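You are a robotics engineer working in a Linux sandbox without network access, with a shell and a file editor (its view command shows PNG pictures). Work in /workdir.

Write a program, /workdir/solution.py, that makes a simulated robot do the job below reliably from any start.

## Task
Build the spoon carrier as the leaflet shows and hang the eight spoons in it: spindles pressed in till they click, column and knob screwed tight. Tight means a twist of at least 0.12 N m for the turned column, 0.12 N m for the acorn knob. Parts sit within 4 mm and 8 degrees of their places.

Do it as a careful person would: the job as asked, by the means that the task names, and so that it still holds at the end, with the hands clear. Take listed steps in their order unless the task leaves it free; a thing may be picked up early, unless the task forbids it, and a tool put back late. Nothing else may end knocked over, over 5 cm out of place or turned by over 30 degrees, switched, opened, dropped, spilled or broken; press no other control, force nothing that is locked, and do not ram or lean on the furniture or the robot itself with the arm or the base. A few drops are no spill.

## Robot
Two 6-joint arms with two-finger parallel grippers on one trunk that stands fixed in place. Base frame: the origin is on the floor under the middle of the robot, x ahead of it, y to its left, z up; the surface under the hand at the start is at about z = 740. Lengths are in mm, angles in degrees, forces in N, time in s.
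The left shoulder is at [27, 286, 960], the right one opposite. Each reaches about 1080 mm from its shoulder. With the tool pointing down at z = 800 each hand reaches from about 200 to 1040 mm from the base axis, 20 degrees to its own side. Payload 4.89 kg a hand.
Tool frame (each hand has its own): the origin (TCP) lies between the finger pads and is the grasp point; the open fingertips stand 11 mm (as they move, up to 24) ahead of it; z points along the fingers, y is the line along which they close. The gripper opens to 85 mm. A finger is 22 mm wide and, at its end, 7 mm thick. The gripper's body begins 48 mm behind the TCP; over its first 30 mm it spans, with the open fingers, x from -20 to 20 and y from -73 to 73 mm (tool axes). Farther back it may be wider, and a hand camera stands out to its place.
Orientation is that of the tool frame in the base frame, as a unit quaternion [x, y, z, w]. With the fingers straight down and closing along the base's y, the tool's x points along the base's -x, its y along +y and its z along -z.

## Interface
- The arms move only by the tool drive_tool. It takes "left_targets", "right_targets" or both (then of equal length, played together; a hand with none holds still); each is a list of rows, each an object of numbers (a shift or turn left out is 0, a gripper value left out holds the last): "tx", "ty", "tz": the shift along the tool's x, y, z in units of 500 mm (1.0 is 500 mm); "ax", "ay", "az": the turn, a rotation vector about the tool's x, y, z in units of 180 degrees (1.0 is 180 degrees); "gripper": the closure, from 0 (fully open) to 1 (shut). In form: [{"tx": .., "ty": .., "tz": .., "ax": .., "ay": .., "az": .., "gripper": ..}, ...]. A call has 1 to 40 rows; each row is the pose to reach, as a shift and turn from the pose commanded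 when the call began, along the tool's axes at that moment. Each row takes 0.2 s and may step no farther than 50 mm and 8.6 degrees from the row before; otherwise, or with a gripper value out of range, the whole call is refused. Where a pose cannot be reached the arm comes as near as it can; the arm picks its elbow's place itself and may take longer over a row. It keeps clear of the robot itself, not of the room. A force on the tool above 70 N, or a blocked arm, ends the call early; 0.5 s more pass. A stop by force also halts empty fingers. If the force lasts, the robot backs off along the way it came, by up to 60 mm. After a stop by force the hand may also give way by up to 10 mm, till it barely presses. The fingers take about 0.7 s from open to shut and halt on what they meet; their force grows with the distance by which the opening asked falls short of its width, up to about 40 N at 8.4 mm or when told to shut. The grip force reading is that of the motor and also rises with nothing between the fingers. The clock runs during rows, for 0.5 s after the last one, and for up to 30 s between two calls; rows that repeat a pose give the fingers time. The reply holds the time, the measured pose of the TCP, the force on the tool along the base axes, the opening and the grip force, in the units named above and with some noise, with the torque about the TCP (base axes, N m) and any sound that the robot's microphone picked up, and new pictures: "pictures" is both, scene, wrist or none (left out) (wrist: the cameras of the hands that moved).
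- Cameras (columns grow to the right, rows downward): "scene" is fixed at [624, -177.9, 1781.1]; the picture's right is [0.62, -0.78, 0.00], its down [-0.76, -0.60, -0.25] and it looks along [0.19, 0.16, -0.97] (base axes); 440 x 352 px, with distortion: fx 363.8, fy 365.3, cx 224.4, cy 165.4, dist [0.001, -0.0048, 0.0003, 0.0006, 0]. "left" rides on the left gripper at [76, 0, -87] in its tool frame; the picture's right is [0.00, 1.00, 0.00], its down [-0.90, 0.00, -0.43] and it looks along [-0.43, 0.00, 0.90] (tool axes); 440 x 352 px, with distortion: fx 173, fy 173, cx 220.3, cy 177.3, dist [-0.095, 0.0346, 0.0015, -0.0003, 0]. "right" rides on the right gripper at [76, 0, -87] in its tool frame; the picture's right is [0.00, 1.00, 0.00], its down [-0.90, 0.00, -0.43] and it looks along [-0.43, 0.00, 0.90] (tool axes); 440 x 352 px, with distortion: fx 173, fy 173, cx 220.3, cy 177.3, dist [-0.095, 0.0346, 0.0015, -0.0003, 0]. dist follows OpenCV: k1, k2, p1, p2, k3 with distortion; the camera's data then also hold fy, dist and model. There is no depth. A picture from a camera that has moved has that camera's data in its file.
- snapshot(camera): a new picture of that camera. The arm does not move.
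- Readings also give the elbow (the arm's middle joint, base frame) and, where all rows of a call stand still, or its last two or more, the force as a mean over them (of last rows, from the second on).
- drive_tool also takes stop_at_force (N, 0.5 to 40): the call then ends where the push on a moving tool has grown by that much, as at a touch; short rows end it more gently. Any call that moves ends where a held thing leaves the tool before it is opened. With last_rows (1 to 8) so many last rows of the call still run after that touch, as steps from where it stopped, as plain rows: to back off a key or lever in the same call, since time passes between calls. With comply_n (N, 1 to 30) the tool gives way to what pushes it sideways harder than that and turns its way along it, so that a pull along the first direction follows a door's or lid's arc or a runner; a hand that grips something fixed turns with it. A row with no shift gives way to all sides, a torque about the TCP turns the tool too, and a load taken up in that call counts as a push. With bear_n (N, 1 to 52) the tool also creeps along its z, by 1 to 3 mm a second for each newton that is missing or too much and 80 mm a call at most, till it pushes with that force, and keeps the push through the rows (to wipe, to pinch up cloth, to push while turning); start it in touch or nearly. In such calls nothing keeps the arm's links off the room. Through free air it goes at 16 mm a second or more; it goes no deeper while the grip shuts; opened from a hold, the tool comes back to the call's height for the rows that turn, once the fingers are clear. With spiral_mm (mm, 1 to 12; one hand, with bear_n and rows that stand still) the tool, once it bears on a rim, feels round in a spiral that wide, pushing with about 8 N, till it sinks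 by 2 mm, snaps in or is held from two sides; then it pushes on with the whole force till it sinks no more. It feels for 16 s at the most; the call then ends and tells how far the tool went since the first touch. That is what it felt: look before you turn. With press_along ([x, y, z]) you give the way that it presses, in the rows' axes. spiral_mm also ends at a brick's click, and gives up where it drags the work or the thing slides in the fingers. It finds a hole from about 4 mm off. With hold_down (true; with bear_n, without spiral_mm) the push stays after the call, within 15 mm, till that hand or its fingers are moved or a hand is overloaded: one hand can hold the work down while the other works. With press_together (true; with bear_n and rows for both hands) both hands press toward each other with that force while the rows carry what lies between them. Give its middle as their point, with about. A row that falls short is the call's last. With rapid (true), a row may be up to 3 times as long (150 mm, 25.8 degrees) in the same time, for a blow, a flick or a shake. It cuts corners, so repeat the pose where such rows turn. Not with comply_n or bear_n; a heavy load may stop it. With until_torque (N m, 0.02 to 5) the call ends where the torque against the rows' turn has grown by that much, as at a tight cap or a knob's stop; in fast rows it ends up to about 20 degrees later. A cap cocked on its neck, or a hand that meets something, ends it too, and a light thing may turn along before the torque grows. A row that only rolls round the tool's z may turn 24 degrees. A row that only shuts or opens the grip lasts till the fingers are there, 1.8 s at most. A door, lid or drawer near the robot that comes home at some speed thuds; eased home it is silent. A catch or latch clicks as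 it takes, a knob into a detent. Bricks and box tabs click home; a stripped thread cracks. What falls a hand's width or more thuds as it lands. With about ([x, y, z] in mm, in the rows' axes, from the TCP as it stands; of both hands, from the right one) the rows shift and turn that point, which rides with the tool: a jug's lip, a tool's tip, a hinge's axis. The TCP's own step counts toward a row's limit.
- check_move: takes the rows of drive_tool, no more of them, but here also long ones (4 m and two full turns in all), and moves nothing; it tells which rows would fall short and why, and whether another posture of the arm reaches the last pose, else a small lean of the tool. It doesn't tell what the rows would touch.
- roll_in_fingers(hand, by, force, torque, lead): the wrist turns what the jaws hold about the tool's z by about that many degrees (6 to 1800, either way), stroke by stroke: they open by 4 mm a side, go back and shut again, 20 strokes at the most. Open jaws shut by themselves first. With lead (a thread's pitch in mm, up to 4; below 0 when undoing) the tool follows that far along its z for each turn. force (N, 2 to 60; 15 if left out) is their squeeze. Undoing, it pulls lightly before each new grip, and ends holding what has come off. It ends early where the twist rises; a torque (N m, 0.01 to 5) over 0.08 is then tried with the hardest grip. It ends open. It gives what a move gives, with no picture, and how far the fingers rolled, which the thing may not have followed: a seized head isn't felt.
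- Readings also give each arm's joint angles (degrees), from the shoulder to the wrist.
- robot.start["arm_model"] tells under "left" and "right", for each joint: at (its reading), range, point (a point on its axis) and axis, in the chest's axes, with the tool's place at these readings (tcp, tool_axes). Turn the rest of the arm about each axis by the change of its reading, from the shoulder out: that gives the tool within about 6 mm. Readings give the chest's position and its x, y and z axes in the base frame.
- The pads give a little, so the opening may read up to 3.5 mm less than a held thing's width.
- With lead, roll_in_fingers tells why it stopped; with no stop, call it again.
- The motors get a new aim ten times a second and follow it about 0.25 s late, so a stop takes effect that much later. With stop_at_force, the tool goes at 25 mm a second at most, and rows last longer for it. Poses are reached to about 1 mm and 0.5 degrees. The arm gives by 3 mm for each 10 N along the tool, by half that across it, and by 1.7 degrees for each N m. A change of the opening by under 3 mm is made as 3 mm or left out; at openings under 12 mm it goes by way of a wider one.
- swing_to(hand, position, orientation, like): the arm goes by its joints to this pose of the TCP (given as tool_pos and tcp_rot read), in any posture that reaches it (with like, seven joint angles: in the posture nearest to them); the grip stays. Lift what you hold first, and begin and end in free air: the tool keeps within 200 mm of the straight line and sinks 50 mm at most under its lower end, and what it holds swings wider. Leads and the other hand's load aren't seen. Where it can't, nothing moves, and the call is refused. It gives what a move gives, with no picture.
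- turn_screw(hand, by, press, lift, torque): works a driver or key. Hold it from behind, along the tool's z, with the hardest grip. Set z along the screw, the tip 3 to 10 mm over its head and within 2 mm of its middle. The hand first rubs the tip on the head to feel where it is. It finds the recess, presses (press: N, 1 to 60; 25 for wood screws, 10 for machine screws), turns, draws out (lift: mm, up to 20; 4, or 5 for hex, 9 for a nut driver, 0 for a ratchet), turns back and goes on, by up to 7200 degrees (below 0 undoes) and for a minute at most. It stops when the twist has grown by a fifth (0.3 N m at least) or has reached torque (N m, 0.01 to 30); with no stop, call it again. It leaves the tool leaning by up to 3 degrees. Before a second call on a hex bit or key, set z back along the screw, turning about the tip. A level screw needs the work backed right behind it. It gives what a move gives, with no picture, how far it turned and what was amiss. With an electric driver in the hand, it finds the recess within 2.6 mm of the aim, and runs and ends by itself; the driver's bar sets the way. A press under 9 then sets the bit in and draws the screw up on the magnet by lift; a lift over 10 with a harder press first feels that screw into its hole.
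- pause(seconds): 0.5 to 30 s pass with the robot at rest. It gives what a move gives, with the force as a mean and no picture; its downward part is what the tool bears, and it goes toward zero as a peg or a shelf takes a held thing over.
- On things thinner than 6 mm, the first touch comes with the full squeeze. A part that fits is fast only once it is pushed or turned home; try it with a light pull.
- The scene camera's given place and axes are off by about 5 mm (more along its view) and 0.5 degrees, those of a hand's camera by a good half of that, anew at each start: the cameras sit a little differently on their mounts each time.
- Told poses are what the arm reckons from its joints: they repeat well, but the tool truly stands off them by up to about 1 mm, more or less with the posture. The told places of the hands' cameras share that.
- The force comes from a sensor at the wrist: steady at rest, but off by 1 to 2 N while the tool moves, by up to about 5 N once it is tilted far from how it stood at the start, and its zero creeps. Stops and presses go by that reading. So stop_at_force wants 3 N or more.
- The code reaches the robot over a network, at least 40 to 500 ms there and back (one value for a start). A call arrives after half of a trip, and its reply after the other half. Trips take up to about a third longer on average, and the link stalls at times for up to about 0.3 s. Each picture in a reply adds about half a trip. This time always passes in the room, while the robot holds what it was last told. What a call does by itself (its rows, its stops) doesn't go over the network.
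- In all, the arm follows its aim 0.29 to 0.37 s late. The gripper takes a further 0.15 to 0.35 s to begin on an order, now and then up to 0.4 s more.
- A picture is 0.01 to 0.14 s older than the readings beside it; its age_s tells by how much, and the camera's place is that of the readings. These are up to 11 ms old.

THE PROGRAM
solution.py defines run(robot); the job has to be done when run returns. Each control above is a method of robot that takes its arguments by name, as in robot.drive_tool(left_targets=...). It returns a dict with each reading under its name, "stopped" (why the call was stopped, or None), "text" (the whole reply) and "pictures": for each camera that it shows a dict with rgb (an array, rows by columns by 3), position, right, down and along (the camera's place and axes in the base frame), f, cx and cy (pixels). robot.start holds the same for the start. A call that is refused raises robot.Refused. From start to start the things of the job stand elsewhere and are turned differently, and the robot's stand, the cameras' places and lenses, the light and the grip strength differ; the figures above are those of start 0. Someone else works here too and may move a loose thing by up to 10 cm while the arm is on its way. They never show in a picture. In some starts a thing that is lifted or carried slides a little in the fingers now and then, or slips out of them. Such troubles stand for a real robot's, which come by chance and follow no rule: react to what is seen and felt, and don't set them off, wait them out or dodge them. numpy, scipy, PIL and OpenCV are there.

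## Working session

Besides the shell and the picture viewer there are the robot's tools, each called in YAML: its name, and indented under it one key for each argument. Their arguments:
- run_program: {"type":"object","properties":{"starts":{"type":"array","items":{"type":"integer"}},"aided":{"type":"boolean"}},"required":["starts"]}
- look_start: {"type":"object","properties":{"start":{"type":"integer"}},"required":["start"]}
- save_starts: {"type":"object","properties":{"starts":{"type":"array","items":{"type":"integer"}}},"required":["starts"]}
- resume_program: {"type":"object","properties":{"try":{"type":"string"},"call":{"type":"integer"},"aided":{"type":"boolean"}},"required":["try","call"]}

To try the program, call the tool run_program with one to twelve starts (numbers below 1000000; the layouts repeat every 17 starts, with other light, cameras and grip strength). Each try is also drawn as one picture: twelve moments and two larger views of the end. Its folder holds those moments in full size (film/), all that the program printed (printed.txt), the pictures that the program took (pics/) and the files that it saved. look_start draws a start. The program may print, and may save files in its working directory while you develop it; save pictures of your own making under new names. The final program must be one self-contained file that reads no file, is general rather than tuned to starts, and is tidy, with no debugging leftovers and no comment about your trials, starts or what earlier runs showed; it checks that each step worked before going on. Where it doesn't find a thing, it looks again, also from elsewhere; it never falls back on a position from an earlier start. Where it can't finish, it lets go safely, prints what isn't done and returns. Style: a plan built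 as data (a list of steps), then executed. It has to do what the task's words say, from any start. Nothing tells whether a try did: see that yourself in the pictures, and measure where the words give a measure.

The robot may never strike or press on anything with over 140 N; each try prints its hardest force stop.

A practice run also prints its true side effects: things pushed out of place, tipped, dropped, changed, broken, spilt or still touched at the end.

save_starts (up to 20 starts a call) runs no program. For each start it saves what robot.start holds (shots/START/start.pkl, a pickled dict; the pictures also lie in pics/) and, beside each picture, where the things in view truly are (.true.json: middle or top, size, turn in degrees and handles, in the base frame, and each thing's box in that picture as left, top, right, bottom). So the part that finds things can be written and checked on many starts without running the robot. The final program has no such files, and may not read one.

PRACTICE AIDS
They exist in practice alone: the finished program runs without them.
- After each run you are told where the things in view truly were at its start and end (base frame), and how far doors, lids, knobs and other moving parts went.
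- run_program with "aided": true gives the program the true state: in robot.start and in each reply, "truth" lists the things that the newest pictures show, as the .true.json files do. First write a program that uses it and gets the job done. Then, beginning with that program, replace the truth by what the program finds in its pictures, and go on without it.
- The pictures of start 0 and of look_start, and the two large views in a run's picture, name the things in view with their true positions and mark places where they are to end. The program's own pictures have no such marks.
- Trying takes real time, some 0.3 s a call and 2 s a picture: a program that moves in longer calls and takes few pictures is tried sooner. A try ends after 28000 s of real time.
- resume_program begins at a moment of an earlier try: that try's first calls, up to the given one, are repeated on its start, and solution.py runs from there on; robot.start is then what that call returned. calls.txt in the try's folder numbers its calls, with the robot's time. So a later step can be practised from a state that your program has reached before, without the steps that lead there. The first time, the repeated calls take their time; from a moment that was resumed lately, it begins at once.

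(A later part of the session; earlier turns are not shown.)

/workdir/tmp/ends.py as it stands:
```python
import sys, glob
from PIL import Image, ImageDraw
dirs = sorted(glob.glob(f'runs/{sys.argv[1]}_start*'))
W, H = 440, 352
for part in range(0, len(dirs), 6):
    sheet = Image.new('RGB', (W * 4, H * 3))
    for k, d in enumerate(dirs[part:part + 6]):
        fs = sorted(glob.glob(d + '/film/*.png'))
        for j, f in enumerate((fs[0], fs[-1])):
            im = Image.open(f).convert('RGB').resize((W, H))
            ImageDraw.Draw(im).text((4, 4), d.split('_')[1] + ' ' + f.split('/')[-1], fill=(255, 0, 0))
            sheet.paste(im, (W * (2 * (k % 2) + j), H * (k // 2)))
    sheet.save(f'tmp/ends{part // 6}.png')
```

run_program:
  starts: [205,206,207,208,209,210,211,212,213,214,215,216]

```text
start 205: the program ran to its end; ended at 1324 s after 518 calls; force stops 0; side effects: none; picture: runs/068_start205/film.png
truly, at the start (base frame, mm): round foot middle [844.0, -57.0, 766.0], turned 92.0 degrees; slotted wheel middle [726.0, 386.0, 751.0], turned 88.0 degrees; small wheel middle [694.0, 228.0, 751.0], turned -87.0 degrees; boxwood spoon middle [771.0, -227.0, 829.0], turned -89.0 degrees; boxwood spoon middle [773.0, -283.0, 829.0], turned -89.0 degrees; boxwood spoon middle [774.0, -339.0, 829.0], turned -89.0 degrees; boxwood spoon middle [776.0, -395.0, 829.0], turned -89.0 degrees; boxwood spoon middle [827.0, -226.0, 829.0], turned -89.0 degrees; boxwood spoon middle [829.0, -282.0, 829.0], turned -89.0 degrees; boxwood spoon middle [830.0, -338.0, 829.0], turned -89.0 degrees; boxwood spoon middle [832.0, -394.0, 829.0], turned -89.0 degrees; turned column middle [925.0, 119.0, 755.0], turned -171.0 degrees; acorn knob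 middle [976.0, -137.0, 753.0], turned 142.0 degrees; turned spindle middle [914.0, 298.0, 781.0], turned -117.0 degrees; turned spindle middle [897.0, 264.0, 781.0], turned -117.0 degrees; turned spindle middle [879.0, 230.0, 781.0], turned -117.0 degrees
truly, at the end (base frame, mm): round foot middle [689.0, -17.0, 766.0], turned 180.0 degrees; slotted wheel middle [689.0, -16.0, 865.0], turned -144.0 degrees; small wheel middle [689.0, -17.0, 927.0], turned -9.0 degrees; boxwood spoon middle [633.0, -57.0, 843.0], turned -54.0 degrees; boxwood spoon middle [746.0, 23.0, 843.0], turned 126.0 degrees; boxwood spoon middle [757.0, -28.0, 843.0], turned 81.0 degrees; boxwood spoon middle [729.0, -73.0, 843.0], turned 39.0 degrees; boxwood spoon middle [700.0, 52.0, 844.0], turned 171.0 degrees; boxwood spoon middle [648.0, 39.0, 844.0], turned -144.0 degrees; boxwood spoon middle [678.0, -84.0, 844.0], turned -9.0 degrees; boxwood spoon middle [621.0, -4.0, 843.0], turned -99.0 degrees; turned column middle [689.0, -17.0, 865.0], turned 151.0 degrees; acorn knob middle [689.0, -17.0, 958.0], turned -128.0 degrees; turned spindle middle [729.0, -7.0, 890.0], turned -160.0 degrees; turned spindle middle [724.0, -38.0, 890.0], turned -23.0 degrees; turned spindle middle [698.0, -56.0, 890.0], turned -85.0 degrees
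The carrier is built and the eight spoons hang in it.

start 206: the program ran to its end; ended at 1768 s after 607 calls; force stops 0; side effects: none; picture: runs/068_start206/film.png
truly, at the start (base frame, mm): round foot middle [712.0, -194.0, 766.0], turned -174.0 degrees; slotted wheel middle [718.0, 458.0, 751.0], turned -168.0 degrees; small wheel middle [860.0, 64.0, 751.0], turned -31.0 degrees; boxwood spoon middle [843.0, -113.0, 829.0], turned -71.0 degrees; boxwood spoon middle [861.0, -166.0, 829.0], turned -71.0 degrees; boxwood spoon middle [879.0, -219.0, 829.0], turned -71.0 degrees; boxwood spoon middle [897.0, -272.0, 829.0], turned -71.0 degrees; boxwood spoon middle [896.0, -95.0, 829.0], turned -71.0 degrees; boxwood spoon middle [914.0, -148.0, 829.0], turned -71.0 degrees; boxwood spoon middle [932.0, -201.0, 829.0], turned -71.0 degrees; boxwood spoon middle [950.0, -254.0, 829.0], turned -71.0 degrees; turned column middle [643.0, 275.0, 755.0], turned 71.0 degrees; acorn knob middle [737.0, 163.0, 753.0], turned 75.0 degrees; turned spindle middle [862.0, 377.0, 781.0], turned -93.0 degrees; turned spindle middle [860.0, 339.0, 781.0], turned -93.0 degrees; turned spindle middle [858.0, 301.0, 781.0], turned -93.0 degrees
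truly, at the end (base frame, mm): round foot middle [692.0, 29.0, 766.0], turned -69.0 degrees; slotted wheel middle [692.0, 30.0, 865.0], turned 174.0 degrees; small wheel middle [692.0, 30.0, 927.0], turned 84.0 degrees; boxwood spoon middle [700.0, 99.0, 843.0], turned 175.0 degrees; boxwood spoon middle [684.0, -38.0, 844.0], turned -6.0 degrees; boxwood spoon middle [638.0, -13.0, 843.0], turned -50.0 degrees; boxwood spoon middle [622.0, 38.0, 843.0], turned -95.0 degrees; boxwood spoon middle [649.0, 83.0, 844.0], turned -141.0 degrees; boxwood spoon middle [747.0, 74.0, 843.0], turned 131.0 degrees; boxwood spoon middle [761.0, 22.0, 843.0], turned 84.0 degrees; boxwood spoon middle [736.0, -26.0, 843.0], turned 38.0 degrees; turned column middle [692.0, 29.0, 865.0], turned -114.0 degrees; acorn knob middle [692.0, 29.0, 958.0], turned -94.0 degrees; turned spindle middle [731.0, 42.0, 890.0], turned -157.0 degrees; turned spindle middle [704.0, -9.0, 890.0], turned -65.0 degrees; turned spindle middle [673.0, -6.0, 890.0], turned -109.0 degrees
While trying to set the small wheel onto the spindles: the small wheel slipped out of the fingers.
While trying to hang spoon 8: the spoon slipped out of the fingers.
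While trying to hang spoon 8: the spoon slipped out of the fingers.
The carrier is built and the eight spoons hang in it.

start 207: the program ran to its end; ended at 1432 s after 515 calls; force stops 0; side effects: none; picture: runs/068_start207/film.png
truly, at the start (base frame, mm): round foot middle [899.0, -79.0, 766.0], turned -172.0 degrees; slotted wheel middle [720.0, 287.0, 751.0], turned 171.0 degrees; small wheel middle [704.0, 13.0, 751.0], turned -11.0 degrees; boxwood spoon middle [907.0, -222.0, 829.0], turned -101.0 degrees; boxwood spoon middle [896.0, -277.0, 829.0], turned -101.0 degrees; boxwood spoon middle [885.0, -332.0, 829.0], turned -101.0 degrees; boxwood spoon middle [874.0, -387.0, 829.0], turned -101.0 degrees; boxwood spoon middle [962.0, -233.0, 829.0], turned -101.0 degrees; boxwood spoon middle [951.0, -288.0, 829.0], turned -101.0 degrees; boxwood spoon middle [940.0, -343.0, 829.0], turned -101.0 degrees; boxwood spoon middle [928.0, -398.0, 829.0], turned -101.0 degrees; turned column middle [1019.0, 22.0, 755.0], turned -76.0 degrees; acorn knob middle [706.0, -172.0, 753.0], turned -148.0 degrees; turned spindle middle [859.0, 233.0, 781.0], turned -92.0 degrees; turned spindle middle [858.0, 195.0, 781.0], turned -92.0 degrees; turned spindle middle [856.0, 157.0, 781.0], turned -92.0 degrees
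truly, at the end (base frame, mm): round foot middle [690.0, -17.0, 766.0], turned -81.0 degrees; slotted wheel middle [690.0, -17.0, 865.0], turned -48.0 degrees; small wheel middle [690.0, -17.0, 927.0], turned 87.0 degrees; boxwood spoon middle [736.0, -69.0, 843.0], turned 45.0 degrees; boxwood spoon middle [759.0, -20.0, 843.0], turned 87.0 degrees; boxwood spoon middle [688.0, -86.0, 843.0], turned -3.0 degrees; boxwood spoon middle [692.0, 52.0, 843.0], turned 177.0 degrees; boxwood spoon middle [621.0, -13.0, 843.0], turned -93.0 degrees; boxwood spoon middle [638.0, -63.0, 843.0], turned -48.0 degrees; boxwood spoon middle [741.0, 29.0, 843.0], turned 133.0 degrees; boxwood spoon middle [643.0, 34.0, 843.0], turned -138.0 degrees; turned column middle [690.0, -17.0, 865.0], turned -111.0 degrees; acorn knob middle [690.0, -17.0, 958.0], turned -172.0 degrees; turned spindle middle [707.0, 20.0, 890.0], turned 11.0 degrees; turned spindle middle [676.0, 22.0, 890.0], turned 58.0 degrees; turned spindle middle [728.0, -3.0, 890.0], turned -62.0 degrees
The carrier is built and the eight spoons hang in it.

start 208: the program ran to its end; ended at 1513 s after 500 calls; force stops 0; side effects: none; picture: runs/068_start208/film.png
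truly, at the start (base frame, mm): round foot middle [697.0, -8.0, 766.0], turned -163.0 degrees; slotted wheel middle [724.0, 386.0, 751.0], turned -108.0 degrees; small wheel middle [674.0, 215.0, 751.0], turned -1.0 degrees; boxwood spoon middle [881.0, 4.0, 829.0], turned -102.0 degrees; boxwood spoon middle [869.0, -51.0, 829.0], turned -102.0 degrees; boxwood spoon middle [857.0, -106.0, 829.0], turned -102.0 degrees; boxwood spoon middle [845.0, -160.0, 829.0], turned -102.0 degrees; boxwood spoon middle [936.0, -8.0, 829.0], turned -102.0 degrees; boxwood spoon middle [924.0, -63.0, 829.0], turned -102.0 degrees; boxwood spoon middle [912.0, -118.0, 829.0], turned -102.0 degrees; boxwood spoon middle [899.0, -172.0, 829.0], turned -102.0 degrees; turned column middle [775.0, 176.0, 755.0], turned 37.0 degrees; acorn knob middle [748.0, -257.0, 753.0], turned 16.0 degrees; turned spindle middle [919.0, 351.0, 781.0], turned -97.0 degrees; turned spindle middle [914.0, 313.0, 781.0], turned -97.0 degrees; turned spindle middle [909.0, 276.0, 781.0], turned -97.0 degrees
truly, at the end (base frame, mm): round foot middle [695.0, -11.0, 766.0], turned -81.0 degrees; slotted wheel middle [695.0, -11.0, 865.0], turned -9.0 degrees; small wheel middle [694.0, -11.0, 927.0], turned 37.0 degrees; boxwood spoon middle [626.0, -1.0, 844.0], turned -97.0 degrees; boxwood spoon middle [639.0, -51.0, 843.0], turned -53.0 degrees; boxwood spoon middle [686.0, -79.0, 843.0], turned -8.0 degrees; boxwood spoon middle [706.0, 57.0, 843.0], turned 172.0 degrees; boxwood spoon middle [763.0, -22.0, 843.0], turned 82.0 degrees; boxwood spoon middle [736.0, -67.0, 843.0], turned 37.0 degrees; boxwood spoon middle [751.0, 31.0, 843.0], turned 128.0 degrees; boxwood spoon middle [654.0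, 45.0, 843.0], turned -143.0 degrees; turned column middle [695.0, -11.0, 865.0], turned -128.0 degrees; acorn knob middle [695.0, -11.0, 958.0], turned -129.0 degrees; turned spindle middle [735.0, -1.0, 890.0], turned -159.0 degrees; turned spindle middle [730.0, -32.0, 890.0], turned -23.0 degrees; turned spindle middle [705.0, -51.0, 890.0], turned -82.0 degrees
The carrier is built and the eight spoons hang in it.

start 209: the program ran to its end; ended at 1382 s after 508 calls; force stops 0; side effects: none; picture: runs/068_start209/film.png
truly, at the start (base frame, mm): round foot middle [927.0, -17.0, 766.0], turned -26.0 degrees; slotted wheel middle [745.0, 382.0, 751.0], turned -99.0 degrees; small wheel middle [763.0, 3.0, 751.0], turned -169.0 degrees; boxwood spoon middle [742.0, -187.0, 829.0], turned -63.0 degrees; boxwood spoon middle [767.0, -237.0, 829.0], turned -63.0 degrees; boxwood spoon middle [792.0, -287.0, 829.0], turned -63.0 degrees; boxwood spoon middle [817.0, -337.0, 829.0], turned -63.0 degrees; boxwood spoon middle [792.0, -162.0, 829.0], turned -63.0 degrees; boxwood spoon middle [817.0, -212.0, 829.0], turned -63.0 degrees; boxwood spoon middle [842.0, -262.0, 829.0], turned -63.0 degrees; boxwood spoon middle [867.0, -312.0, 829.0], turned -63.0 degrees; turned column middle [912.0, 408.0, 755.0], turned 81.0 degrees; acorn knob middle [724.0, 228.0, 753.0], turned 84.0 degrees; turned spindle middle [873.0, 275.0, 781.0], turned -99.0 degrees; turned spindle middle [867.0, 238.0, 781.0], turned -99.0 degrees; turned spindle middle [861.0, 200.0, 781.0], turned -99.0 degrees
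truly, at the end (base frame, mm): round foot middle [692.0, 17.0, 766.0], turned 78.0 degrees; slotted wheel middle [692.0, 17.0, 865.0], turned -84.0 degrees; small wheel middle [691.0, 17.0, 927.0], turned -84.0 degrees; boxwood spoon middle [637.0, 62.0, 844.0], turned -129.0 degrees; boxwood spoon middle [648.0, -39.0, 844.0], turned -39.0 degrees; boxwood spoon middle [700.0, -54.0, 843.0], turned 7.0 degrees; boxwood spoon middle [622.0, 9.0, 844.0], turned -83.0 degrees; boxwood spoon middle [685.0, 88.0, 844.0], turned -174.0 degrees; boxwood spoon middle [737.0, 72.0, 844.0], turned 141.0 degrees; boxwood spoon middle [763.0, 24.0, 844.0], turned 96.0 degrees; boxwood spoon middle [748.0, -27.0, 843.0], turned 51.0 degrees; turned column middle [692.0, 17.0, 865.0], turned -141.0 degrees; acorn knob middle [692.0, 17.0, 958.0], turned -96.0 degrees; turned spindle middle [728.0, 37.0, 890.0], turned -146.0 degrees; turned spindle middle [712.0, -19.0, 890.0], turned -54.0 degrees; turned spindle middle [681.0, -23.0, 890.0], turned -98.0 degrees
The carrier is built and the eight spoons hang in it.

start 210: the program ran to its end; ended at 1381 s after 517 calls; force stops 0; side effects: none; picture: runs/068_start210/film.png
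truly, at the start (base frame, mm): round foot middle [910.0, -124.0, 766.0], turned 107.0 degrees; slotted wheel middle [734.0, 329.0, 751.0], turned 16.0 degrees; small wheel middle [734.0, -14.0, 751.0], turned -142.0 degrees; boxwood spoon middle [895.0, -269.0, 829.0], turned -104.0 degrees; boxwood spoon middle [882.0, -323.0, 829.0], turned -104.0 degrees; boxwood spoon middle [869.0, -378.0, 829.0], turned -104.0 degrees; boxwood spoon middle [856.0, -432.0, 829.0], turned -104.0 degrees; boxwood spoon middle [950.0, -282.0, 829.0], turned -104.0 degrees; boxwood spoon middle [936.0, -336.0, 829.0], turned -104.0 degrees; boxwood spoon middle [923.0, -391.0, 829.0], turned -104.0 degrees; boxwood spoon middle [910.0, -445.0, 829.0], turned -104.0 degrees; turned column middle [1006.0, 6.0, 755.0], turned 50.0 degrees; acorn knob middle [678.0, -404.0, 753.0], turned 133.0 degrees; turned spindle middle [877.0, 190.0, 781.0], turned -89.0 degrees; turned spindle middle [877.0, 152.0, 781.0], turned -89.0 degrees; turned spindle middle [878.0, 114.0, 781.0], turned -89.0 degrees
truly, at the end (base frame, mm): round foot middle [690.0, -17.0, 766.0], turned -169.0 degrees; slotted wheel middle [690.0, -16.0, 865.0], turned -140.0 degrees; small wheel middle [690.0, -17.0, 927.0], turned -95.0 degrees; boxwood spoon middle [734.0, -69.0, 844.0], turned 40.0 degrees; boxwood spoon middle [759.0, -22.0, 844.0], turned 85.0 degrees; boxwood spoon middle [621.0, -10.0, 844.0], turned -95.0 degrees; boxwood spoon middle [645.0, 36.0, 844.0], turned -140.0 degrees; boxwood spoon middle [638.0, -62.0, 844.0], turned -50.0 degrees; boxwood spoon middle [685.0, -85.0, 844.0], turned -5.0 degrees; boxwood spoon middle [743.0, 28.0, 844.0], turned 131.0 degrees; boxwood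 spoon middle [694.0, 52.0, 844.0], turned 175.0 degrees; turned column middle [690.0, -17.0, 865.0], turned -87.0 degrees; acorn knob middle [690.0, -17.0, 958.0], turned 18.0 degrees; turned spindle middle [729.0, -4.0, 890.0], turned -65.0 degrees; turned spindle middle [727.0, -35.0, 890.0], turned 69.0 degrees; turned spindle middle [671.0, -53.0, 890.0], turned -109.0 degrees
The carrier is built and the eight spoons hang in it.

start 211: the program ran to its end; ended at 1380 s after 530 calls; force stops 0; side effects: none; picture: runs/068_start211/film.png
truly, at the start (base frame, mm): round foot middle [848.0, 12.0, 766.0], turned -79.0 degrees; slotted wheel middle [722.0, 309.0, 751.0], turned 178.0 degrees; small wheel middle [698.0, -31.0, 751.0], turned -89.0 degrees; boxwood spoon middle [777.0, -203.0, 829.0], turned -75.0 degrees; boxwood spoon middle [791.0, -258.0, 829.0], turned -75.0 degrees; boxwood spoon middle [806.0, -312.0, 829.0], turned -75.0 degrees; boxwood spoon middle [820.0, -366.0, 829.0], turned -75.0 degrees; boxwood spoon middle [831.0, -189.0, 829.0], turned -75.0 degrees; boxwood spoon middle [846.0, -243.0, 829.0], turned -75.0 degrees; boxwood spoon middle [860.0, -297.0, 829.0], turned -75.0 degrees; boxwood spoon middle [874.0, -352.0, 829.0], turned -75.0 degrees; turned column middle [756.0, 137.0, 755.0], turned -3.0 degrees; acorn knob middle [884.0, -95.0, 753.0], turned 161.0 degrees; turned spindle middle [907.0, 296.0, 781.0], turned -97.0 degrees; turned spindle middle [902.0, 259.0, 781.0], turned -97.0 degrees; turned spindle middle [897.0, 221.0, 781.0], turned -97.0 degrees
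truly, at the end (base frame, mm): round foot middle [702.0, -7.0, 766.0], turned 26.0 degrees; slotted wheel middle [702.0, -8.0, 865.0], turned -42.0 degrees; small wheel middle [701.0, -7.0, 927.0], turned 3.0 degrees; boxwood spoon middle [650.0, 40.0, 843.0], turned -131.0 degrees; boxwood spoon middle [632.0, -11.0, 843.0], turned -87.0 degrees; boxwood spoon middle [773.0, -4.0, 843.0], turned 93.0 degrees; boxwood spoon middle [754.0, -55.0, 843.0], turned 48.0 degrees; boxwood spoon middle [699.0, 63.0, 843.0], turned -176.0 degrees; boxwood spoon middle [749.0, 45.0, 843.0], turned 139.0 degrees; boxwood spoon middle [705.0, -78.0, 843.0], turned 4.0 degrees; boxwood spoon middle [655.0, -61.0, 843.0], turned -42.0 degrees; turned column middle [702.0, -7.0, 865.0], turned -118.0 degrees; acorn knob middle [702.0, -7.0, 958.0], turned -65.0 degrees; turned spindle middle [741.0, -21.0, 890.0], turned 18.0 degrees; turned spindle middle [739.0, 10.0, 890.0], turned -147.0 degrees; turned spindle middle [684.0, 29.0, 890.0], turned 63.0 degrees
While trying to screw the column tight onto the foot: the column didn't get tight.
The carrier is built and the eight spoons hang in it.

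start 212: the program ran to its end; ended at 1622 s after 664 calls; force stops 0; side effects: none; picture: runs/068_start212/film.png
truly, at the start (base frame, mm): round foot middle [947.0, 19.0, 766.0], turned -78.0 degrees; slotted wheel middle [717.0, 314.0, 751.0], turned 153.0 degrees; small wheel middle [715.0, 41.0, 751.0], turned 37.0 degrees; boxwood spoon middle [776.0, -198.0, 829.0], turned -71.0 degrees; boxwood spoon middle [794.0, -251.0, 829.0], turned -71.0 degrees; boxwood spoon middle [812.0, -304.0, 829.0], turned -71.0 degrees; boxwood spoon middle [830.0, -357.0, 829.0], turned -71.0 degrees; boxwood spoon middle [829.0, -179.0, 829.0], turned -71.0 degrees; boxwood spoon middle [847.0, -232.0, 829.0], turned -71.0 degrees; boxwood spoon middle [865.0, -285.0, 829.0], turned -71.0 degrees; boxwood spoon middle [883.0, -338.0, 829.0], turned -71.0 degrees; turned column middle [1004.0, 239.0, 755.0], turned -24.0 degrees; acorn knob middle [737.0, -75.0, 753.0], turned -42.0 degrees; turned spindle middle [903.0, 264.0, 781.0], turned -94.0 degrees; turned spindle middle [901.0, 227.0, 781.0], turned -94.0 degrees; turned spindle middle [899.0, 189.0, 781.0], turned -94.0 degrees
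truly, at the end (base frame, mm): round foot middle [691.0, -17.0, 766.0], turned 41.0 degrees; slotted wheel middle [690.0, -17.0, 865.0], turned 3.0 degrees; small wheel middle [690.0, -17.0, 927.0], turned -177.0 degrees; boxwood spoon middle [686.0, 52.0, 843.0], turned -177.0 degrees; boxwood spoon middle [621.0, -19.0, 843.0], turned -87.0 degrees; boxwood spoon middle [759.0, -13.0, 843.0], turned 93.0 degrees; boxwood spoon middle [740.0, -64.0, 843.0], turned 48.0 degrees; boxwood spoon middle [638.0, 29.0, 843.0], turned -132.0 degrees; boxwood spoon middle [737.0, 34.0, 843.0], turned 138.0 degrees; boxwood spoon middle [694.0, -86.0, 843.0], turned 2.0 degrees; boxwood spoon middle [643.0, -68.0, 843.0], turned -44.0 degrees; turned column middle [691.0, -17.0, 865.0], turned -92.0 degrees; acorn knob middle [691.0, -17.0, 958.0], turned 145.0 degrees; turned spindle middle [727.0, 0.0, 890.0], turned -58.0 degrees; turned spindle middle [676.0, -56.0, 890.0], turned 77.0 degrees; turned spindle middle [708.0, -54.0, 890.0], turned 17.0 degrees
While trying to set the foot where both hands reach it: the small wheel isn't where it was.
While trying to set the foot where both hands reach it: the knob slipped out of the fingers.
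While trying to screw the column tight onto the foot: the left arm was held up on its way.
While trying to screw the column tight onto the foot: drive_tool was refused: row 1 steps farther than a row can; nothing moved.
While trying to screw the column tight onto the foot: drive_tool was refused: row 1 steps farther than a row can; nothing moved.
While trying to screw the column tight onto the foot: the column didn't get tight.
While trying to screw the knob tight: the knob slipped out of the fingers.
The carrier is built and the eight spoons hang in it.

start 213: the program ran to its end; ended at 1644 s after 586 calls; force stops 0; side effects: none; picture: runs/068_start213/film.png
truly, at the start (base frame, mm): round foot middle [965.0, 71.0, 766.0], turned 75.0 degrees; slotted wheel middle [744.0, 456.0, 751.0], turned 20.0 degrees; small wheel middle [715.0, 216.0, 751.0], turned -52.0 degrees; boxwood spoon middle [777.0, -81.0, 829.0], turned -93.0 degrees; boxwood spoon middle [774.0, -137.0, 829.0], turned -93.0 degrees; boxwood spoon middle [771.0, -193.0, 829.0], turned -93.0 degrees; boxwood spoon middle [768.0, -248.0, 829.0], turned -93.0 degrees; boxwood spoon middle [833.0, -84.0, 829.0], turned -93.0 degrees; boxwood spoon middle [830.0, -140.0, 829.0], turned -93.0 degrees; boxwood spoon middle [827.0, -196.0, 829.0], turned -93.0 degrees; boxwood spoon middle [824.0, -252.0, 829.0], turned -93.0 degrees; turned column middle [769.0, 145.0, 755.0], turned 67.0 degrees; acorn knob middle [922.0, -169.0, 753.0], turned 87.0 degrees; turned spindle middle [898.0, 319.0, 781.0], turned -84.0 degrees; turned spindle middle [902.0, 281.0, 781.0], turned -84.0 degrees; turned spindle middle [906.0, 243.0, 781.0], turned -84.0 degrees
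truly, at the end (base frame, mm): round foot middle [683.0, 89.0, 766.0], turned 165.0 degrees; slotted wheel middle [683.0, 89.0, 865.0], turned 96.0 degrees; small wheel middle [683.0, 89.0, 927.0], turned 51.0 degrees; boxwood spoon middle [629.0, 134.0, 843.0], turned -130.0 degrees; boxwood spoon middle [737.0, 43.0, 844.0], turned 50.0 degrees; boxwood spoon middle [753.0, 95.0, 844.0], turned 95.0 degrees; boxwood spoon middle [614.0, 83.0, 843.0], turned -83.0 degrees; boxwood spoon middle [675.0, 158.0, 843.0], turned -173.0 degrees; boxwood spoon middle [637.0, 34.0, 843.0], turned -40.0 degrees; boxwood spoon middle [689.0, 18.0, 843.0], turned 6.0 degrees; boxwood spoon middle [727.0, 142.0, 843.0], turned 142.0 degrees; turned column middle [683.0, 89.0, 865.0], turned 6.0 degrees; acorn knob middle [683.0, 89.0, 958.0], turned -85.0 degrees; turned spindle middle [722.0, 77.0, 890.0], turned 79.0 degrees; turned spindle middle [719.0, 108.0, 890.0], turned -54.0 degrees; turned spindle middle [695.0, 128.0, 890.0], turned 21.0 degrees
While trying to screw the column tight onto the foot: the fingers didn't close properly on the column.
The carrier is built and the eight spoons hang in it.

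start 214: the program ran to its end; ended at 1690 s after 617 calls; force stops 0; side effects: none; picture: runs/068_start214/film.png
truly, at the start (base frame, mm): round foot middle [984.0, 77.0, 766.0], turned 92.0 degrees; slotted wheel middle [706.0, 317.0, 751.0], turned -34.0 degrees; small wheel middle [772.0, 79.0, 751.0], turned 94.0 degrees; boxwood spoon middle [860.0, -134.0, 829.0], turned -113.0 degrees; boxwood spoon middle [838.0, -186.0, 829.0], turned -113.0 degrees; boxwood spoon middle [816.0, -237.0, 829.0], turned -113.0 degrees; boxwood spoon middle [794.0, -289.0, 829.0], turned -113.0 degrees; boxwood spoon middle [912.0, -156.0, 829.0], turned -113.0 degrees; boxwood spoon middle [890.0, -208.0, 829.0], turned -113.0 degrees; boxwood spoon middle [868.0, -259.0, 829.0], turned -113.0 degrees; boxwood spoon middle [846.0, -311.0, 829.0], turned -113.0 degrees; turned column middle [1016.0, 288.0, 770.0], turned -70.0 degrees; acorn knob middle [709.0, -126.0, 753.0], turned -157.0 degrees; turned spindle middle [878.0, 334.0, 781.0], turned -91.0 degrees; turned spindle middle [878.0, 296.0, 781.0], turned -91.0 degrees; turned spindle middle [877.0, 258.0, 781.0], turned -91.0 degrees
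truly, at the end (base frame, mm): round foot middle [698.0, -6.0, 766.0], turned 153.0 degrees; slotted wheel middle [698.0, -6.0, 865.0], turned 101.0 degrees; small wheel middle [697.0, -6.0, 927.0], turned -124.0 degrees; boxwood spoon middle [629.0, -20.0, 843.0], turned -80.0 degrees; boxwood spoon middle [710.0, -76.0, 843.0], turned 9.0 degrees; boxwood spoon middle [658.0, -66.0, 843.0], turned -34.0 degrees; boxwood spoon middle [686.0, 62.0, 843.0], turned -171.0 degrees; boxwood spoon middle [755.0, -44.0, 843.0], turned 55.0 degrees; boxwood spoon middle [767.0, 8.0, 843.0], turned 100.0 degrees; boxwood spoon middle [737.0, 50.0, 843.0], turned 144.0 degrees; boxwood spoon middle [640.0, 34.0, 843.0], turned -126.0 degrees; turned column middle [698.0, -6.0, 865.0], turned -62.0 degrees; acorn knob middle [698.0, -6.0, 958.0], turned 145.0 degrees; turned spindle middle [738.0, -15.0, 890.0], turned 42.0 degrees; turned spindle middle [658.0, 2.0, 890.0], turned -111.0 degrees; turned spindle middle [689.0, -47.0, 890.0], turned -91.0 degrees
While trying to screw the column tight onto the foot: the column didn't go into its place.
The carrier is built and the eight spoons hang in it.

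start 215: the program ran to its end; ended at 1556 s after 564 calls; force stops 0; side effects: none; picture: runs/068_start215/film.png
truly, at the start (base frame, mm): round foot middle [687.0, -292.0, 766.0], turned 144.0 degrees; slotted wheel middle [729.0, 429.0, 751.0], turned -150.0 degrees; small wheel middle [722.0, 149.0, 751.0], turned 37.0 degrees; boxwood spoon middle [841.0, -193.0, 829.0], turned -82.0 degrees; boxwood spoon middle [848.0, -248.0, 829.0], turned -82.0 degrees; boxwood spoon middle [856.0, -304.0, 829.0], turned -82.0 degrees; boxwood spoon middle [864.0, -359.0, 829.0], turned -82.0 degrees; boxwood spoon middle [896.0, -185.0, 829.0], turned -82.0 degrees; boxwood spoon middle [904.0, -241.0, 829.0], turned -82.0 degrees; boxwood spoon middle [911.0, -296.0, 829.0], turned -82.0 degrees; boxwood spoon middle [919.0, -352.0, 829.0], turned -82.0 degrees; turned column middle [965.0, 50.0, 755.0], turned 30.0 degrees; acorn knob middle [829.0, -26.0, 753.0], turned -174.0 degrees; turned spindle middle [895.0, 276.0, 781.0], turned -98.0 degrees; turned spindle middle [890.0, 238.0, 781.0], turned -98.0 degrees; turned spindle middle [885.0, 200.0, 781.0], turned -98.0 degrees
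truly, at the end (base frame, mm): round foot middle [690.0, -16.0, 766.0], turned -112.0 degrees; slotted wheel middle [690.0, -16.0, 865.0], turned -41.0 degrees; small wheel middle [690.0, -16.0, 927.0], turned 49.0 degrees; boxwood spoon middle [685.0, 53.0, 844.0], turned -176.0 degrees; boxwood spoon middle [645.0, -68.0, 843.0], turned -41.0 degrees; boxwood spoon middle [695.0, -85.0, 844.0], turned 3.0 degrees; boxwood spoon middle [621.0, -20.0, 843.0], turned -86.0 degrees; boxwood spoon middle [638.0, 30.0, 844.0], turned -132.0 degrees; boxwood spoon middle [736.0, 35.0, 843.0], turned 139.0 degrees; boxwood spoon middle [759.0, -12.0, 844.0], turned 93.0 degrees; boxwood spoon middle [741.0, -63.0, 844.0], turned 48.0 degrees; turned column middle [690.0, -16.0, 865.0], turned -77.0 degrees; acorn knob middle [690.0, -16.0, 958.0], turned -111.0 degrees; turned spindle middle [727.0, 2.0, 890.0], turned -149.0 degrees; turned spindle middle [729.0, -29.0, 890.0], turned -11.0 degrees; turned spindle middle [651.0, -3.0, 890.0], turned -100.0 degrees
While trying to set the small wheel onto the spindles: the small wheel slipped out of the fingers.
While trying to hang spoon 2: the spoon slipped out of the fingers.
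The carrier is built and the eight spoons hang in it.

start 216: the program ran to its end; ended at 1391 s after 543 calls; force stops 0; side effects: none; picture: runs/068_start216/film.png
truly, at the start (base frame, mm): round foot middle [886.0, 68.0, 766.0], turned -116.0 degrees; slotted wheel middle [701.0, 472.0, 751.0], turned 34.0 degrees; small wheel middle [697.0, 217.0, 751.0], turned 71.0 degrees; boxwood spoon middle [828.0, -126.0, 829.0], turned -107.0 degrees; boxwood spoon middle [812.0, -180.0, 829.0], turned -107.0 degrees; boxwood spoon middle [796.0, -233.0, 829.0], turned -107.0 degrees; boxwood spoon middle [780.0, -287.0, 829.0], turned -107.0 degrees; boxwood spoon middle [882.0, -142.0, 829.0], turned -107.0 degrees; boxwood spoon middle [865.0, -196.0, 829.0], turned -107.0 degrees; boxwood spoon middle [849.0, -249.0, 829.0], turned -107.0 degrees; boxwood spoon middle [833.0, -303.0, 829.0], turned -107.0 degrees; turned column middle [1059.0, 303.0, 755.0], turned 140.0 degrees; acorn knob middle [980.0, -101.0, 753.0], turned -42.0 degrees; turned spindle middle [884.0, 365.0, 781.0], turned -89.0 degrees; turned spindle middle [885.0, 327.0, 781.0], turned -89.0 degrees; turned spindle middle [885.0, 289.0, 781.0], turned -89.0 degrees
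truly, at the end (base frame, mm): round foot middle [691.0, 23.0, 766.0], turned -25.0 degrees; slotted wheel middle [692.0, 23.0, 865.0], turned 3.0 degrees; small wheel middle [691.0, 23.0, 927.0], turned 138.0 degrees; boxwood spoon middle [745.0, -24.0, 844.0], turned 48.0 degrees; boxwood spoon middle [763.0, 28.0, 844.0], turned 93.0 degrees; boxwood spoon middle [695.0, -48.0, 844.0], turned 3.0 degrees; boxwood spoon middle [689.0, 94.0, 844.0], turned -177.0 degrees; boxwood spoon middle [621.0, 18.0, 844.0], turned -88.0 degrees; boxwood spoon middle [644.0, -29.0, 844.0], turned -43.0 degrees; boxwood spoon middle [739.0, 76.0, 844.0], turned 138.0 degrees; boxwood spoon middle [640.0, 71.0, 843.0], turned -132.0 degrees; turned column middle [691.0, 23.0, 865.0], turned 23.0 degrees; acorn knob middle [691.0, 23.0, 958.0], turned -153.0 degrees; turned spindle middle [729.0, 41.0, 890.0], turned -149.0 degrees; turned spindle middle [730.0, 9.0, 890.0], turned 3.0 degrees; turned spindle middle [709.0, -14.0, 890.0], turned -58.0 degrees
The carrier is built and the eight spoons hang in it.
```

```bash
cd /workdir; python tmp/ends.py 068; ls runs/068_start212 runs/068_start212/film; ls runs/068_start212/pics | wc -l; cat runs/068_start212/printed.txt; sed -n 95,200p runs/068_start212/calls.txt | tr '\n' ';' | cut -c1-3000
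```

```text
runs/068_start212:
calls.txt
film
film.png
pics
printed.txt
solution.py

runs/068_start212/film:
00_0s.png
01_39s.png
02_89s.png
03_140s.png
04_210s.png
05_296s.png
06_570s.png
07_783s.png
08_1018s.png
09_1245s.png
10_1457s.png
11_1622s.png
270
While trying to set the foot where both hands reach it: the small wheel isn't where it was.
While trying to set the foot where both hands reach it: the knob slipped out of the fingers.
While trying to screw the column tight onto the foot: the left arm was held up on its way.
While trying to screw the column tight onto the foot: drive_tool was refused: row 1 steps farther than a row can; nothing moved.
While trying to screw the column tight onto the foot: drive_tool was refused: row 1 steps farther than a row can; nothing moved.
While trying to screw the column tight onto the foot: the column didn't get tight.
While trying to screw the knob tight: the knob slipped out of the fingers.
The carrier is built and the eight spoons hang in it.
95 199.7 s drive_tool;96 202.2 s drive_tool;97 203.4 s drive_tool;98 204.9 s drive_tool;99 209.8 s drive_tool;100 211.2 s drive_tool;101 211.3 s snapshot;102 213.8 s drive_tool;103 213.9 s snapshot;104 218.6 s drive_tool;105 222.8 s drive_tool;106 222.9 s snapshot;107 227.6 s drive_tool;108 227.6 s snapshot;109 233.4 s drive_tool;110 233.5 s snapshot;111 235.4 s drive_tool;112 235.5 s snapshot;113 240.9 s drive_tool;114 245.5 s drive_tool;115 245.6 s snapshot;116 246.7 s drive_tool;117 249.6 s drive_tool;118 251.1 s drive_tool;119 252.6 s drive_tool;120 257.8 s drive_tool;121 259.7 s drive_tool;122 260.8 s drive_tool;123 261.9 s drive_tool;124 264.0 s drive_tool;125 265.8 s drive_tool;126 266.9 s drive_tool;127 268.2 s drive_tool;128 269.4 s drive_tool;129 270.7 s drive_tool;130 271.6 s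 drive_tool;131 272.6 s drive_tool;132 274.7 s drive_tool;133 276.2 s drive_tool;134 279.7 s drive_tool;135 281.4 s drive_tool;136 281.4 s snapshot;137 285.1 s drive_tool;138 285.2 s snapshot;139 287.9 s drive_tool;140 288.0 s snapshot;141 292.9 s drive_tool;142 296.1 s drive_tool;143 296.2 s snapshot;144 299.8 s drive_tool;145 302.6 s drive_tool;146 302.9 s snapshot;147 306.6 s drive_tool;148 306.6 s snapshot;149 309.4 s drive_tool;150 309.4 s snapshot;151 314.4 s drive_tool;152 317.7 s drive_tool;153 317.8 s snapshot;154 320.6 s drive_tool;155 320.6 s snapshot;156 323.8 s drive_tool;157 323.9 s snapshot;158 325.8 s drive_tool;159 325.9 s snapshot;160 329.6 s drive_tool;161 329.7 s snapshot;162 334.0 s drive_tool;163 334.0 s snapshot;164 336.9 s drive_tool;165 336.9 s snapshot;166 342.2 s drive_tool;167 344.7 s drive_tool;168 344.7 s snapshot;169 345.9 s drive_tool;170 348.7 s drive_tool;171 350.0 s drive_tool;172 401.9 s roll_in_fingers;173 452.3 s roll_in_fingers;174 453.6 s drive_tool;175 455.1 s drive_tool;176 460.4 s drive_tool;177 464.0 s drive_tool;178 465.3 s drive_tool;179 465.3 s snapshot;180 466.5 s drive_tool;181 469.3 s drive_tool;182 471.2 s drive_tool;183 472.1 s drive_tool;184 479.8 s drive_tool;185 480.8 s drive_tool;186 482.1 s drive_tool;187 483.6 s drive_tool;188 488.8 s drive_tool;189 490.0 s drive_tool;190 490.1 s snapshot;191 491.2 s drive_tool;192 494.1 s drive_tool;193 495.6 s drive_tool;194 508.9 s roll_in_fingers;195 510.2 s drive_tool;196 511.7 s drive_tool;197 517.3 s drive_tool;198 519.7 s drive_tool;199 521.0 s drive_tool;200 521.1 s snapshot;
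```

View /workdir/tmp/ends0.png

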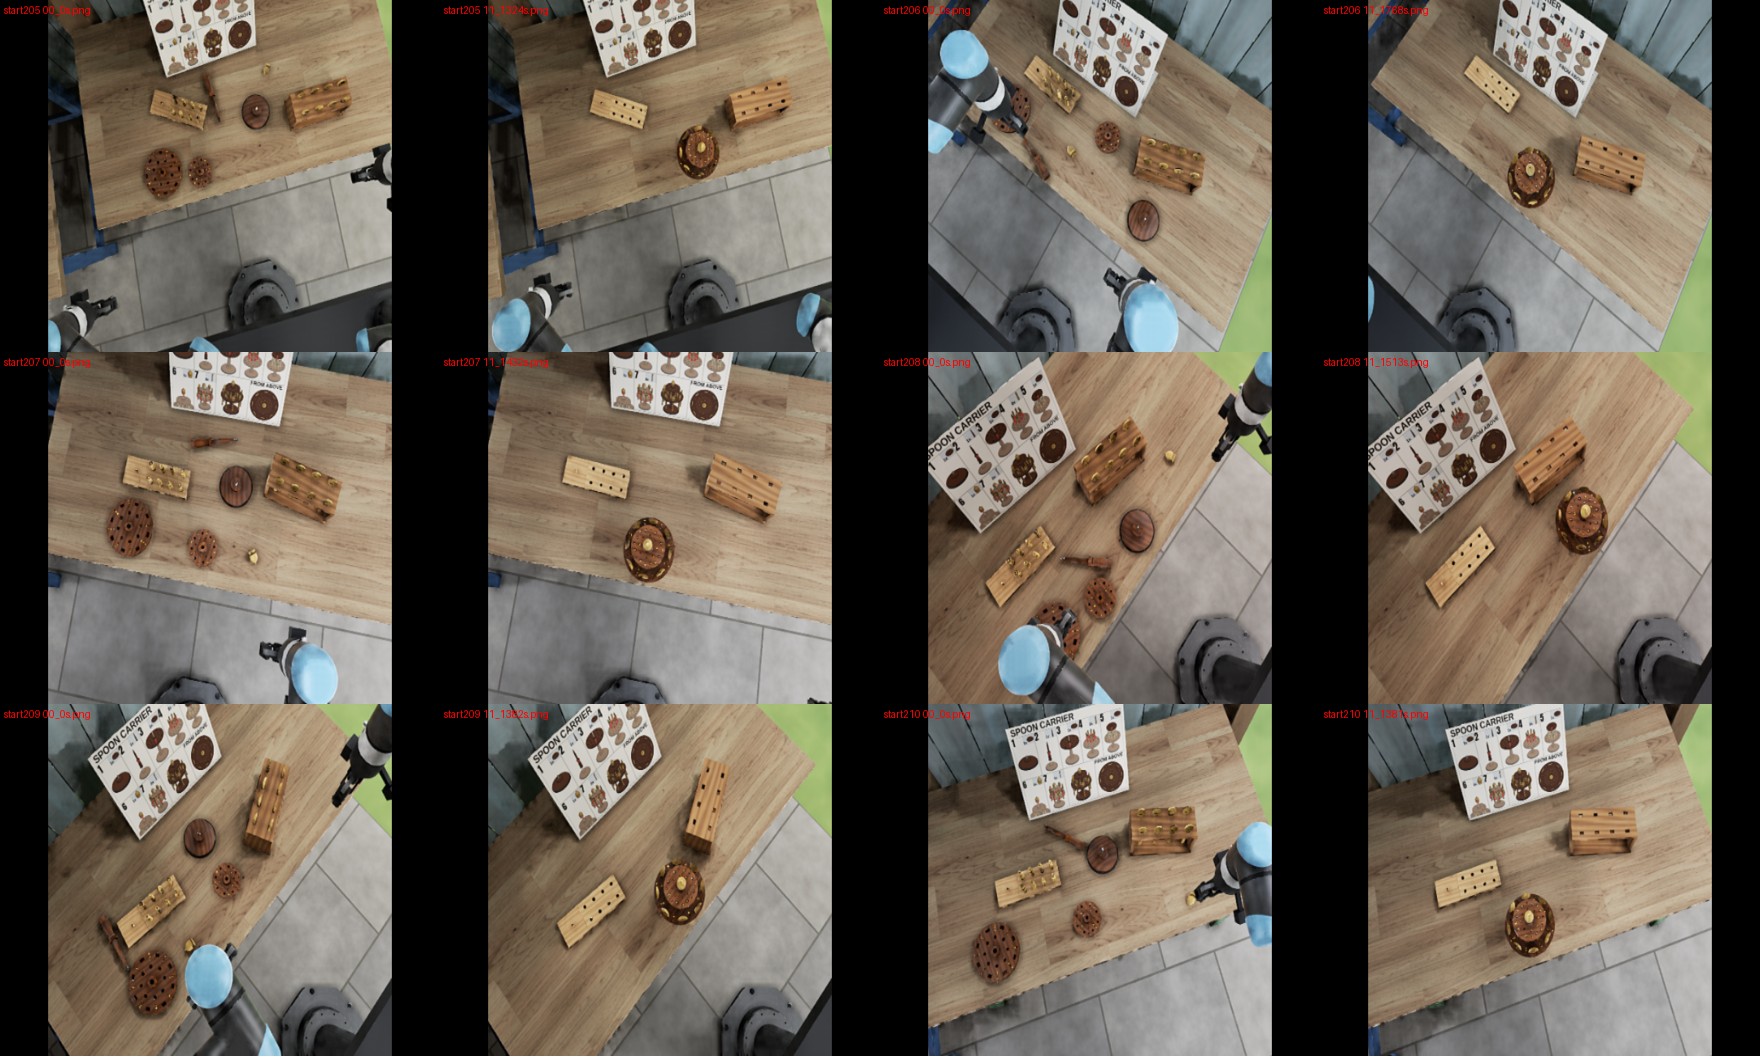

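View /workdir/tmp/ends1.png

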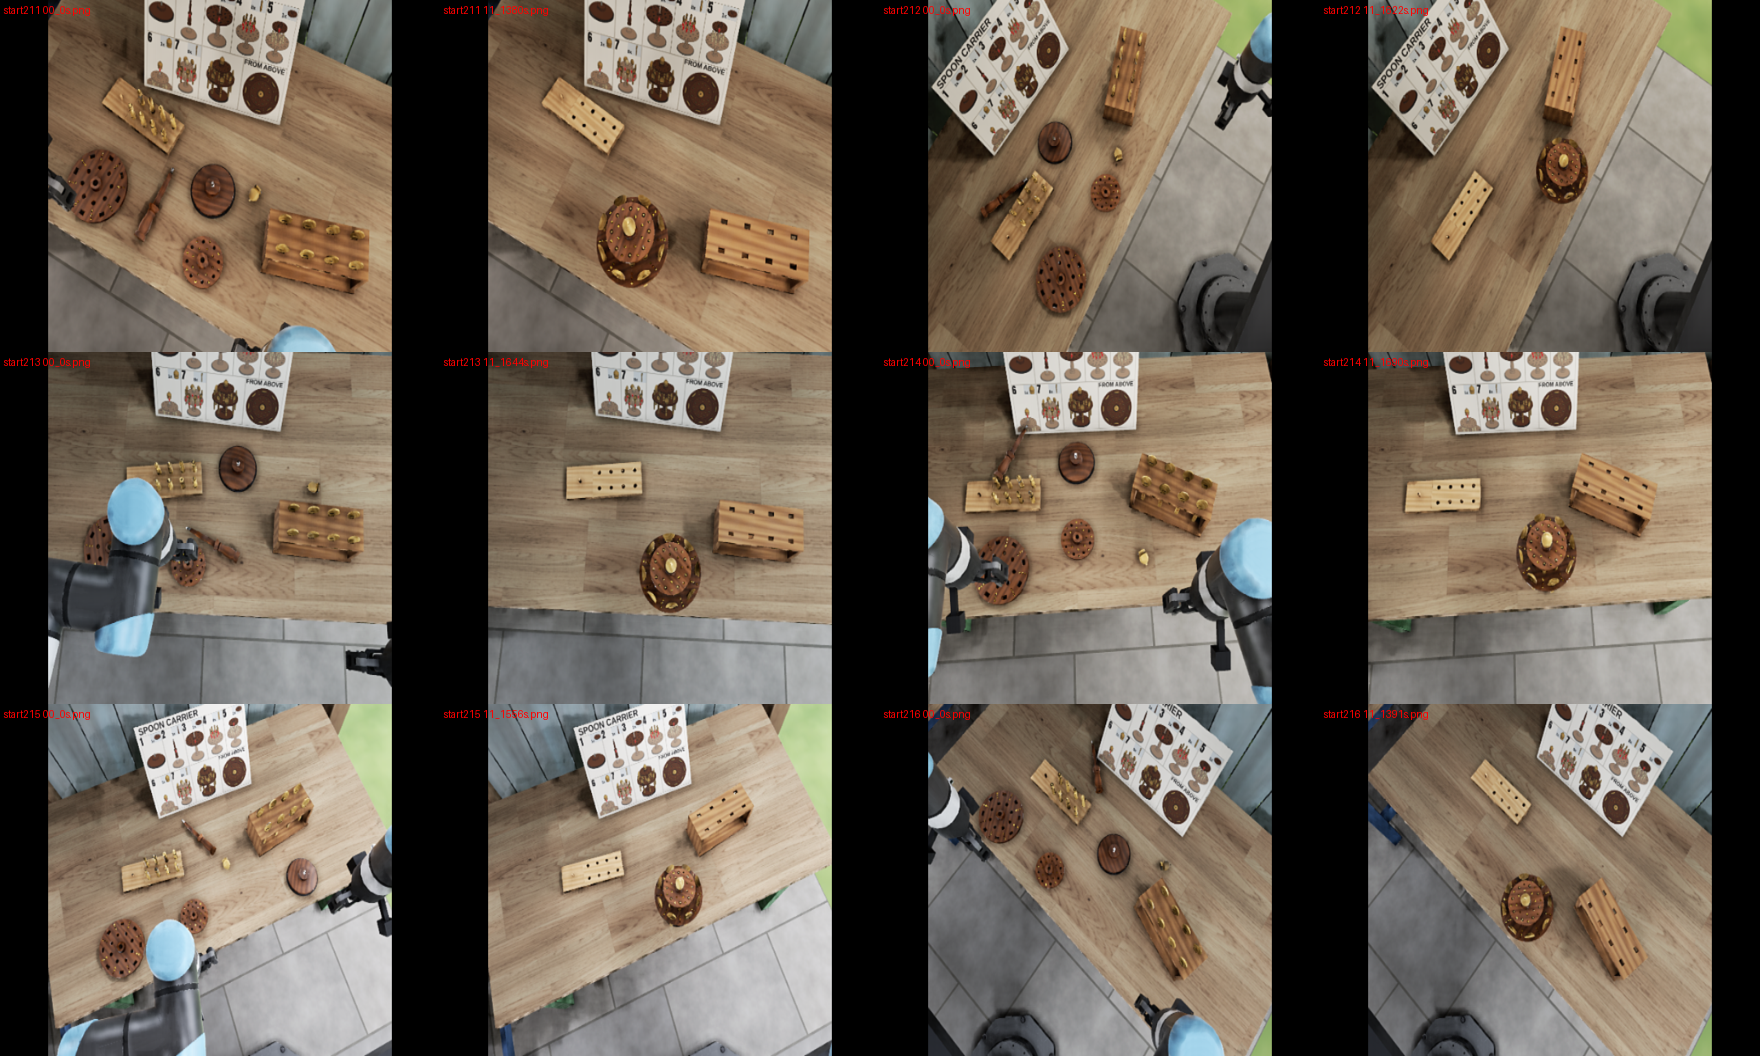

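```bash
cd /workdir; ls; cmp solution.py sol_final_c.py && echo same; wc -l solution.py src/*; ls runs | tail -15
```

```text
__pycache__
a1.py
a2.py
a3.py
a4.py
a5.py
a6.py
a7.py
a8.py
b1.py
b2.py
b3.py
build.sh
c1.py
c2.py
c3.py
c4.py
c5.py
c6.py
cal1.py
crop.py
data.py
dev.py
dims.py
ds.py
e1.py
e2.py
e3.py
e4.py
ed.py
exp1.py
fake.py
k1.py
k2.py
k3.py
k4.py
k5.py
k6.py
k7.py
k8.py
kin.py
lg.sh
lib0.py
lib1.py
lib2.py
m2.py
m3.py
m4.py
meas.py
mk.sh
mont.py
pics
r1.py
r2.py
r3.py
rl.py
runs
shots
sigcheck.py
sol.py
sol_final_a.py
sol_final_b.py
sol_final_c.py
solution.py
src
src_old1
src_old10
src_old2
src_old3
src_old4
src_old5
src_old6
src_old7
src_old8
src_old9
start0
t1.py
t2.py
t3.py
t4.py
t5.py
t6.py
t7.py
t8.py
tmp
tt.py
u1.py
u2.py
u3.py
u4.py
u5.py
u6.py
u7.py
u8.py
u9.py
v1.py
v2.py
vw.py
w1.py
w2.py
w3.py
w9.py
x1.py
x2.py
x3.py
x4.py
x5.py
x6.py
x7.py
y1.py
y2.py
z1.py
z2.py
z3.py
z4.py
z5.py
z6.py
z7.py
z8.py
same
  1868 solution.py
   109 src/a_base.py
    93 src/b_robot.py
   173 src/c_view.py
   288 src/d_parts.py
   174 src/e_fit.py
   358 src/f_plan.py
   142 src/g_arm.py
   531 src/h_job.py
  3736 total
067_start5155
067_start5156
067_start5158
068_start205
068_start206
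068_start207
068_start208
068_start209
068_start210
068_start211
068_start212
068_start213
068_start214
068_start215
068_start216
```

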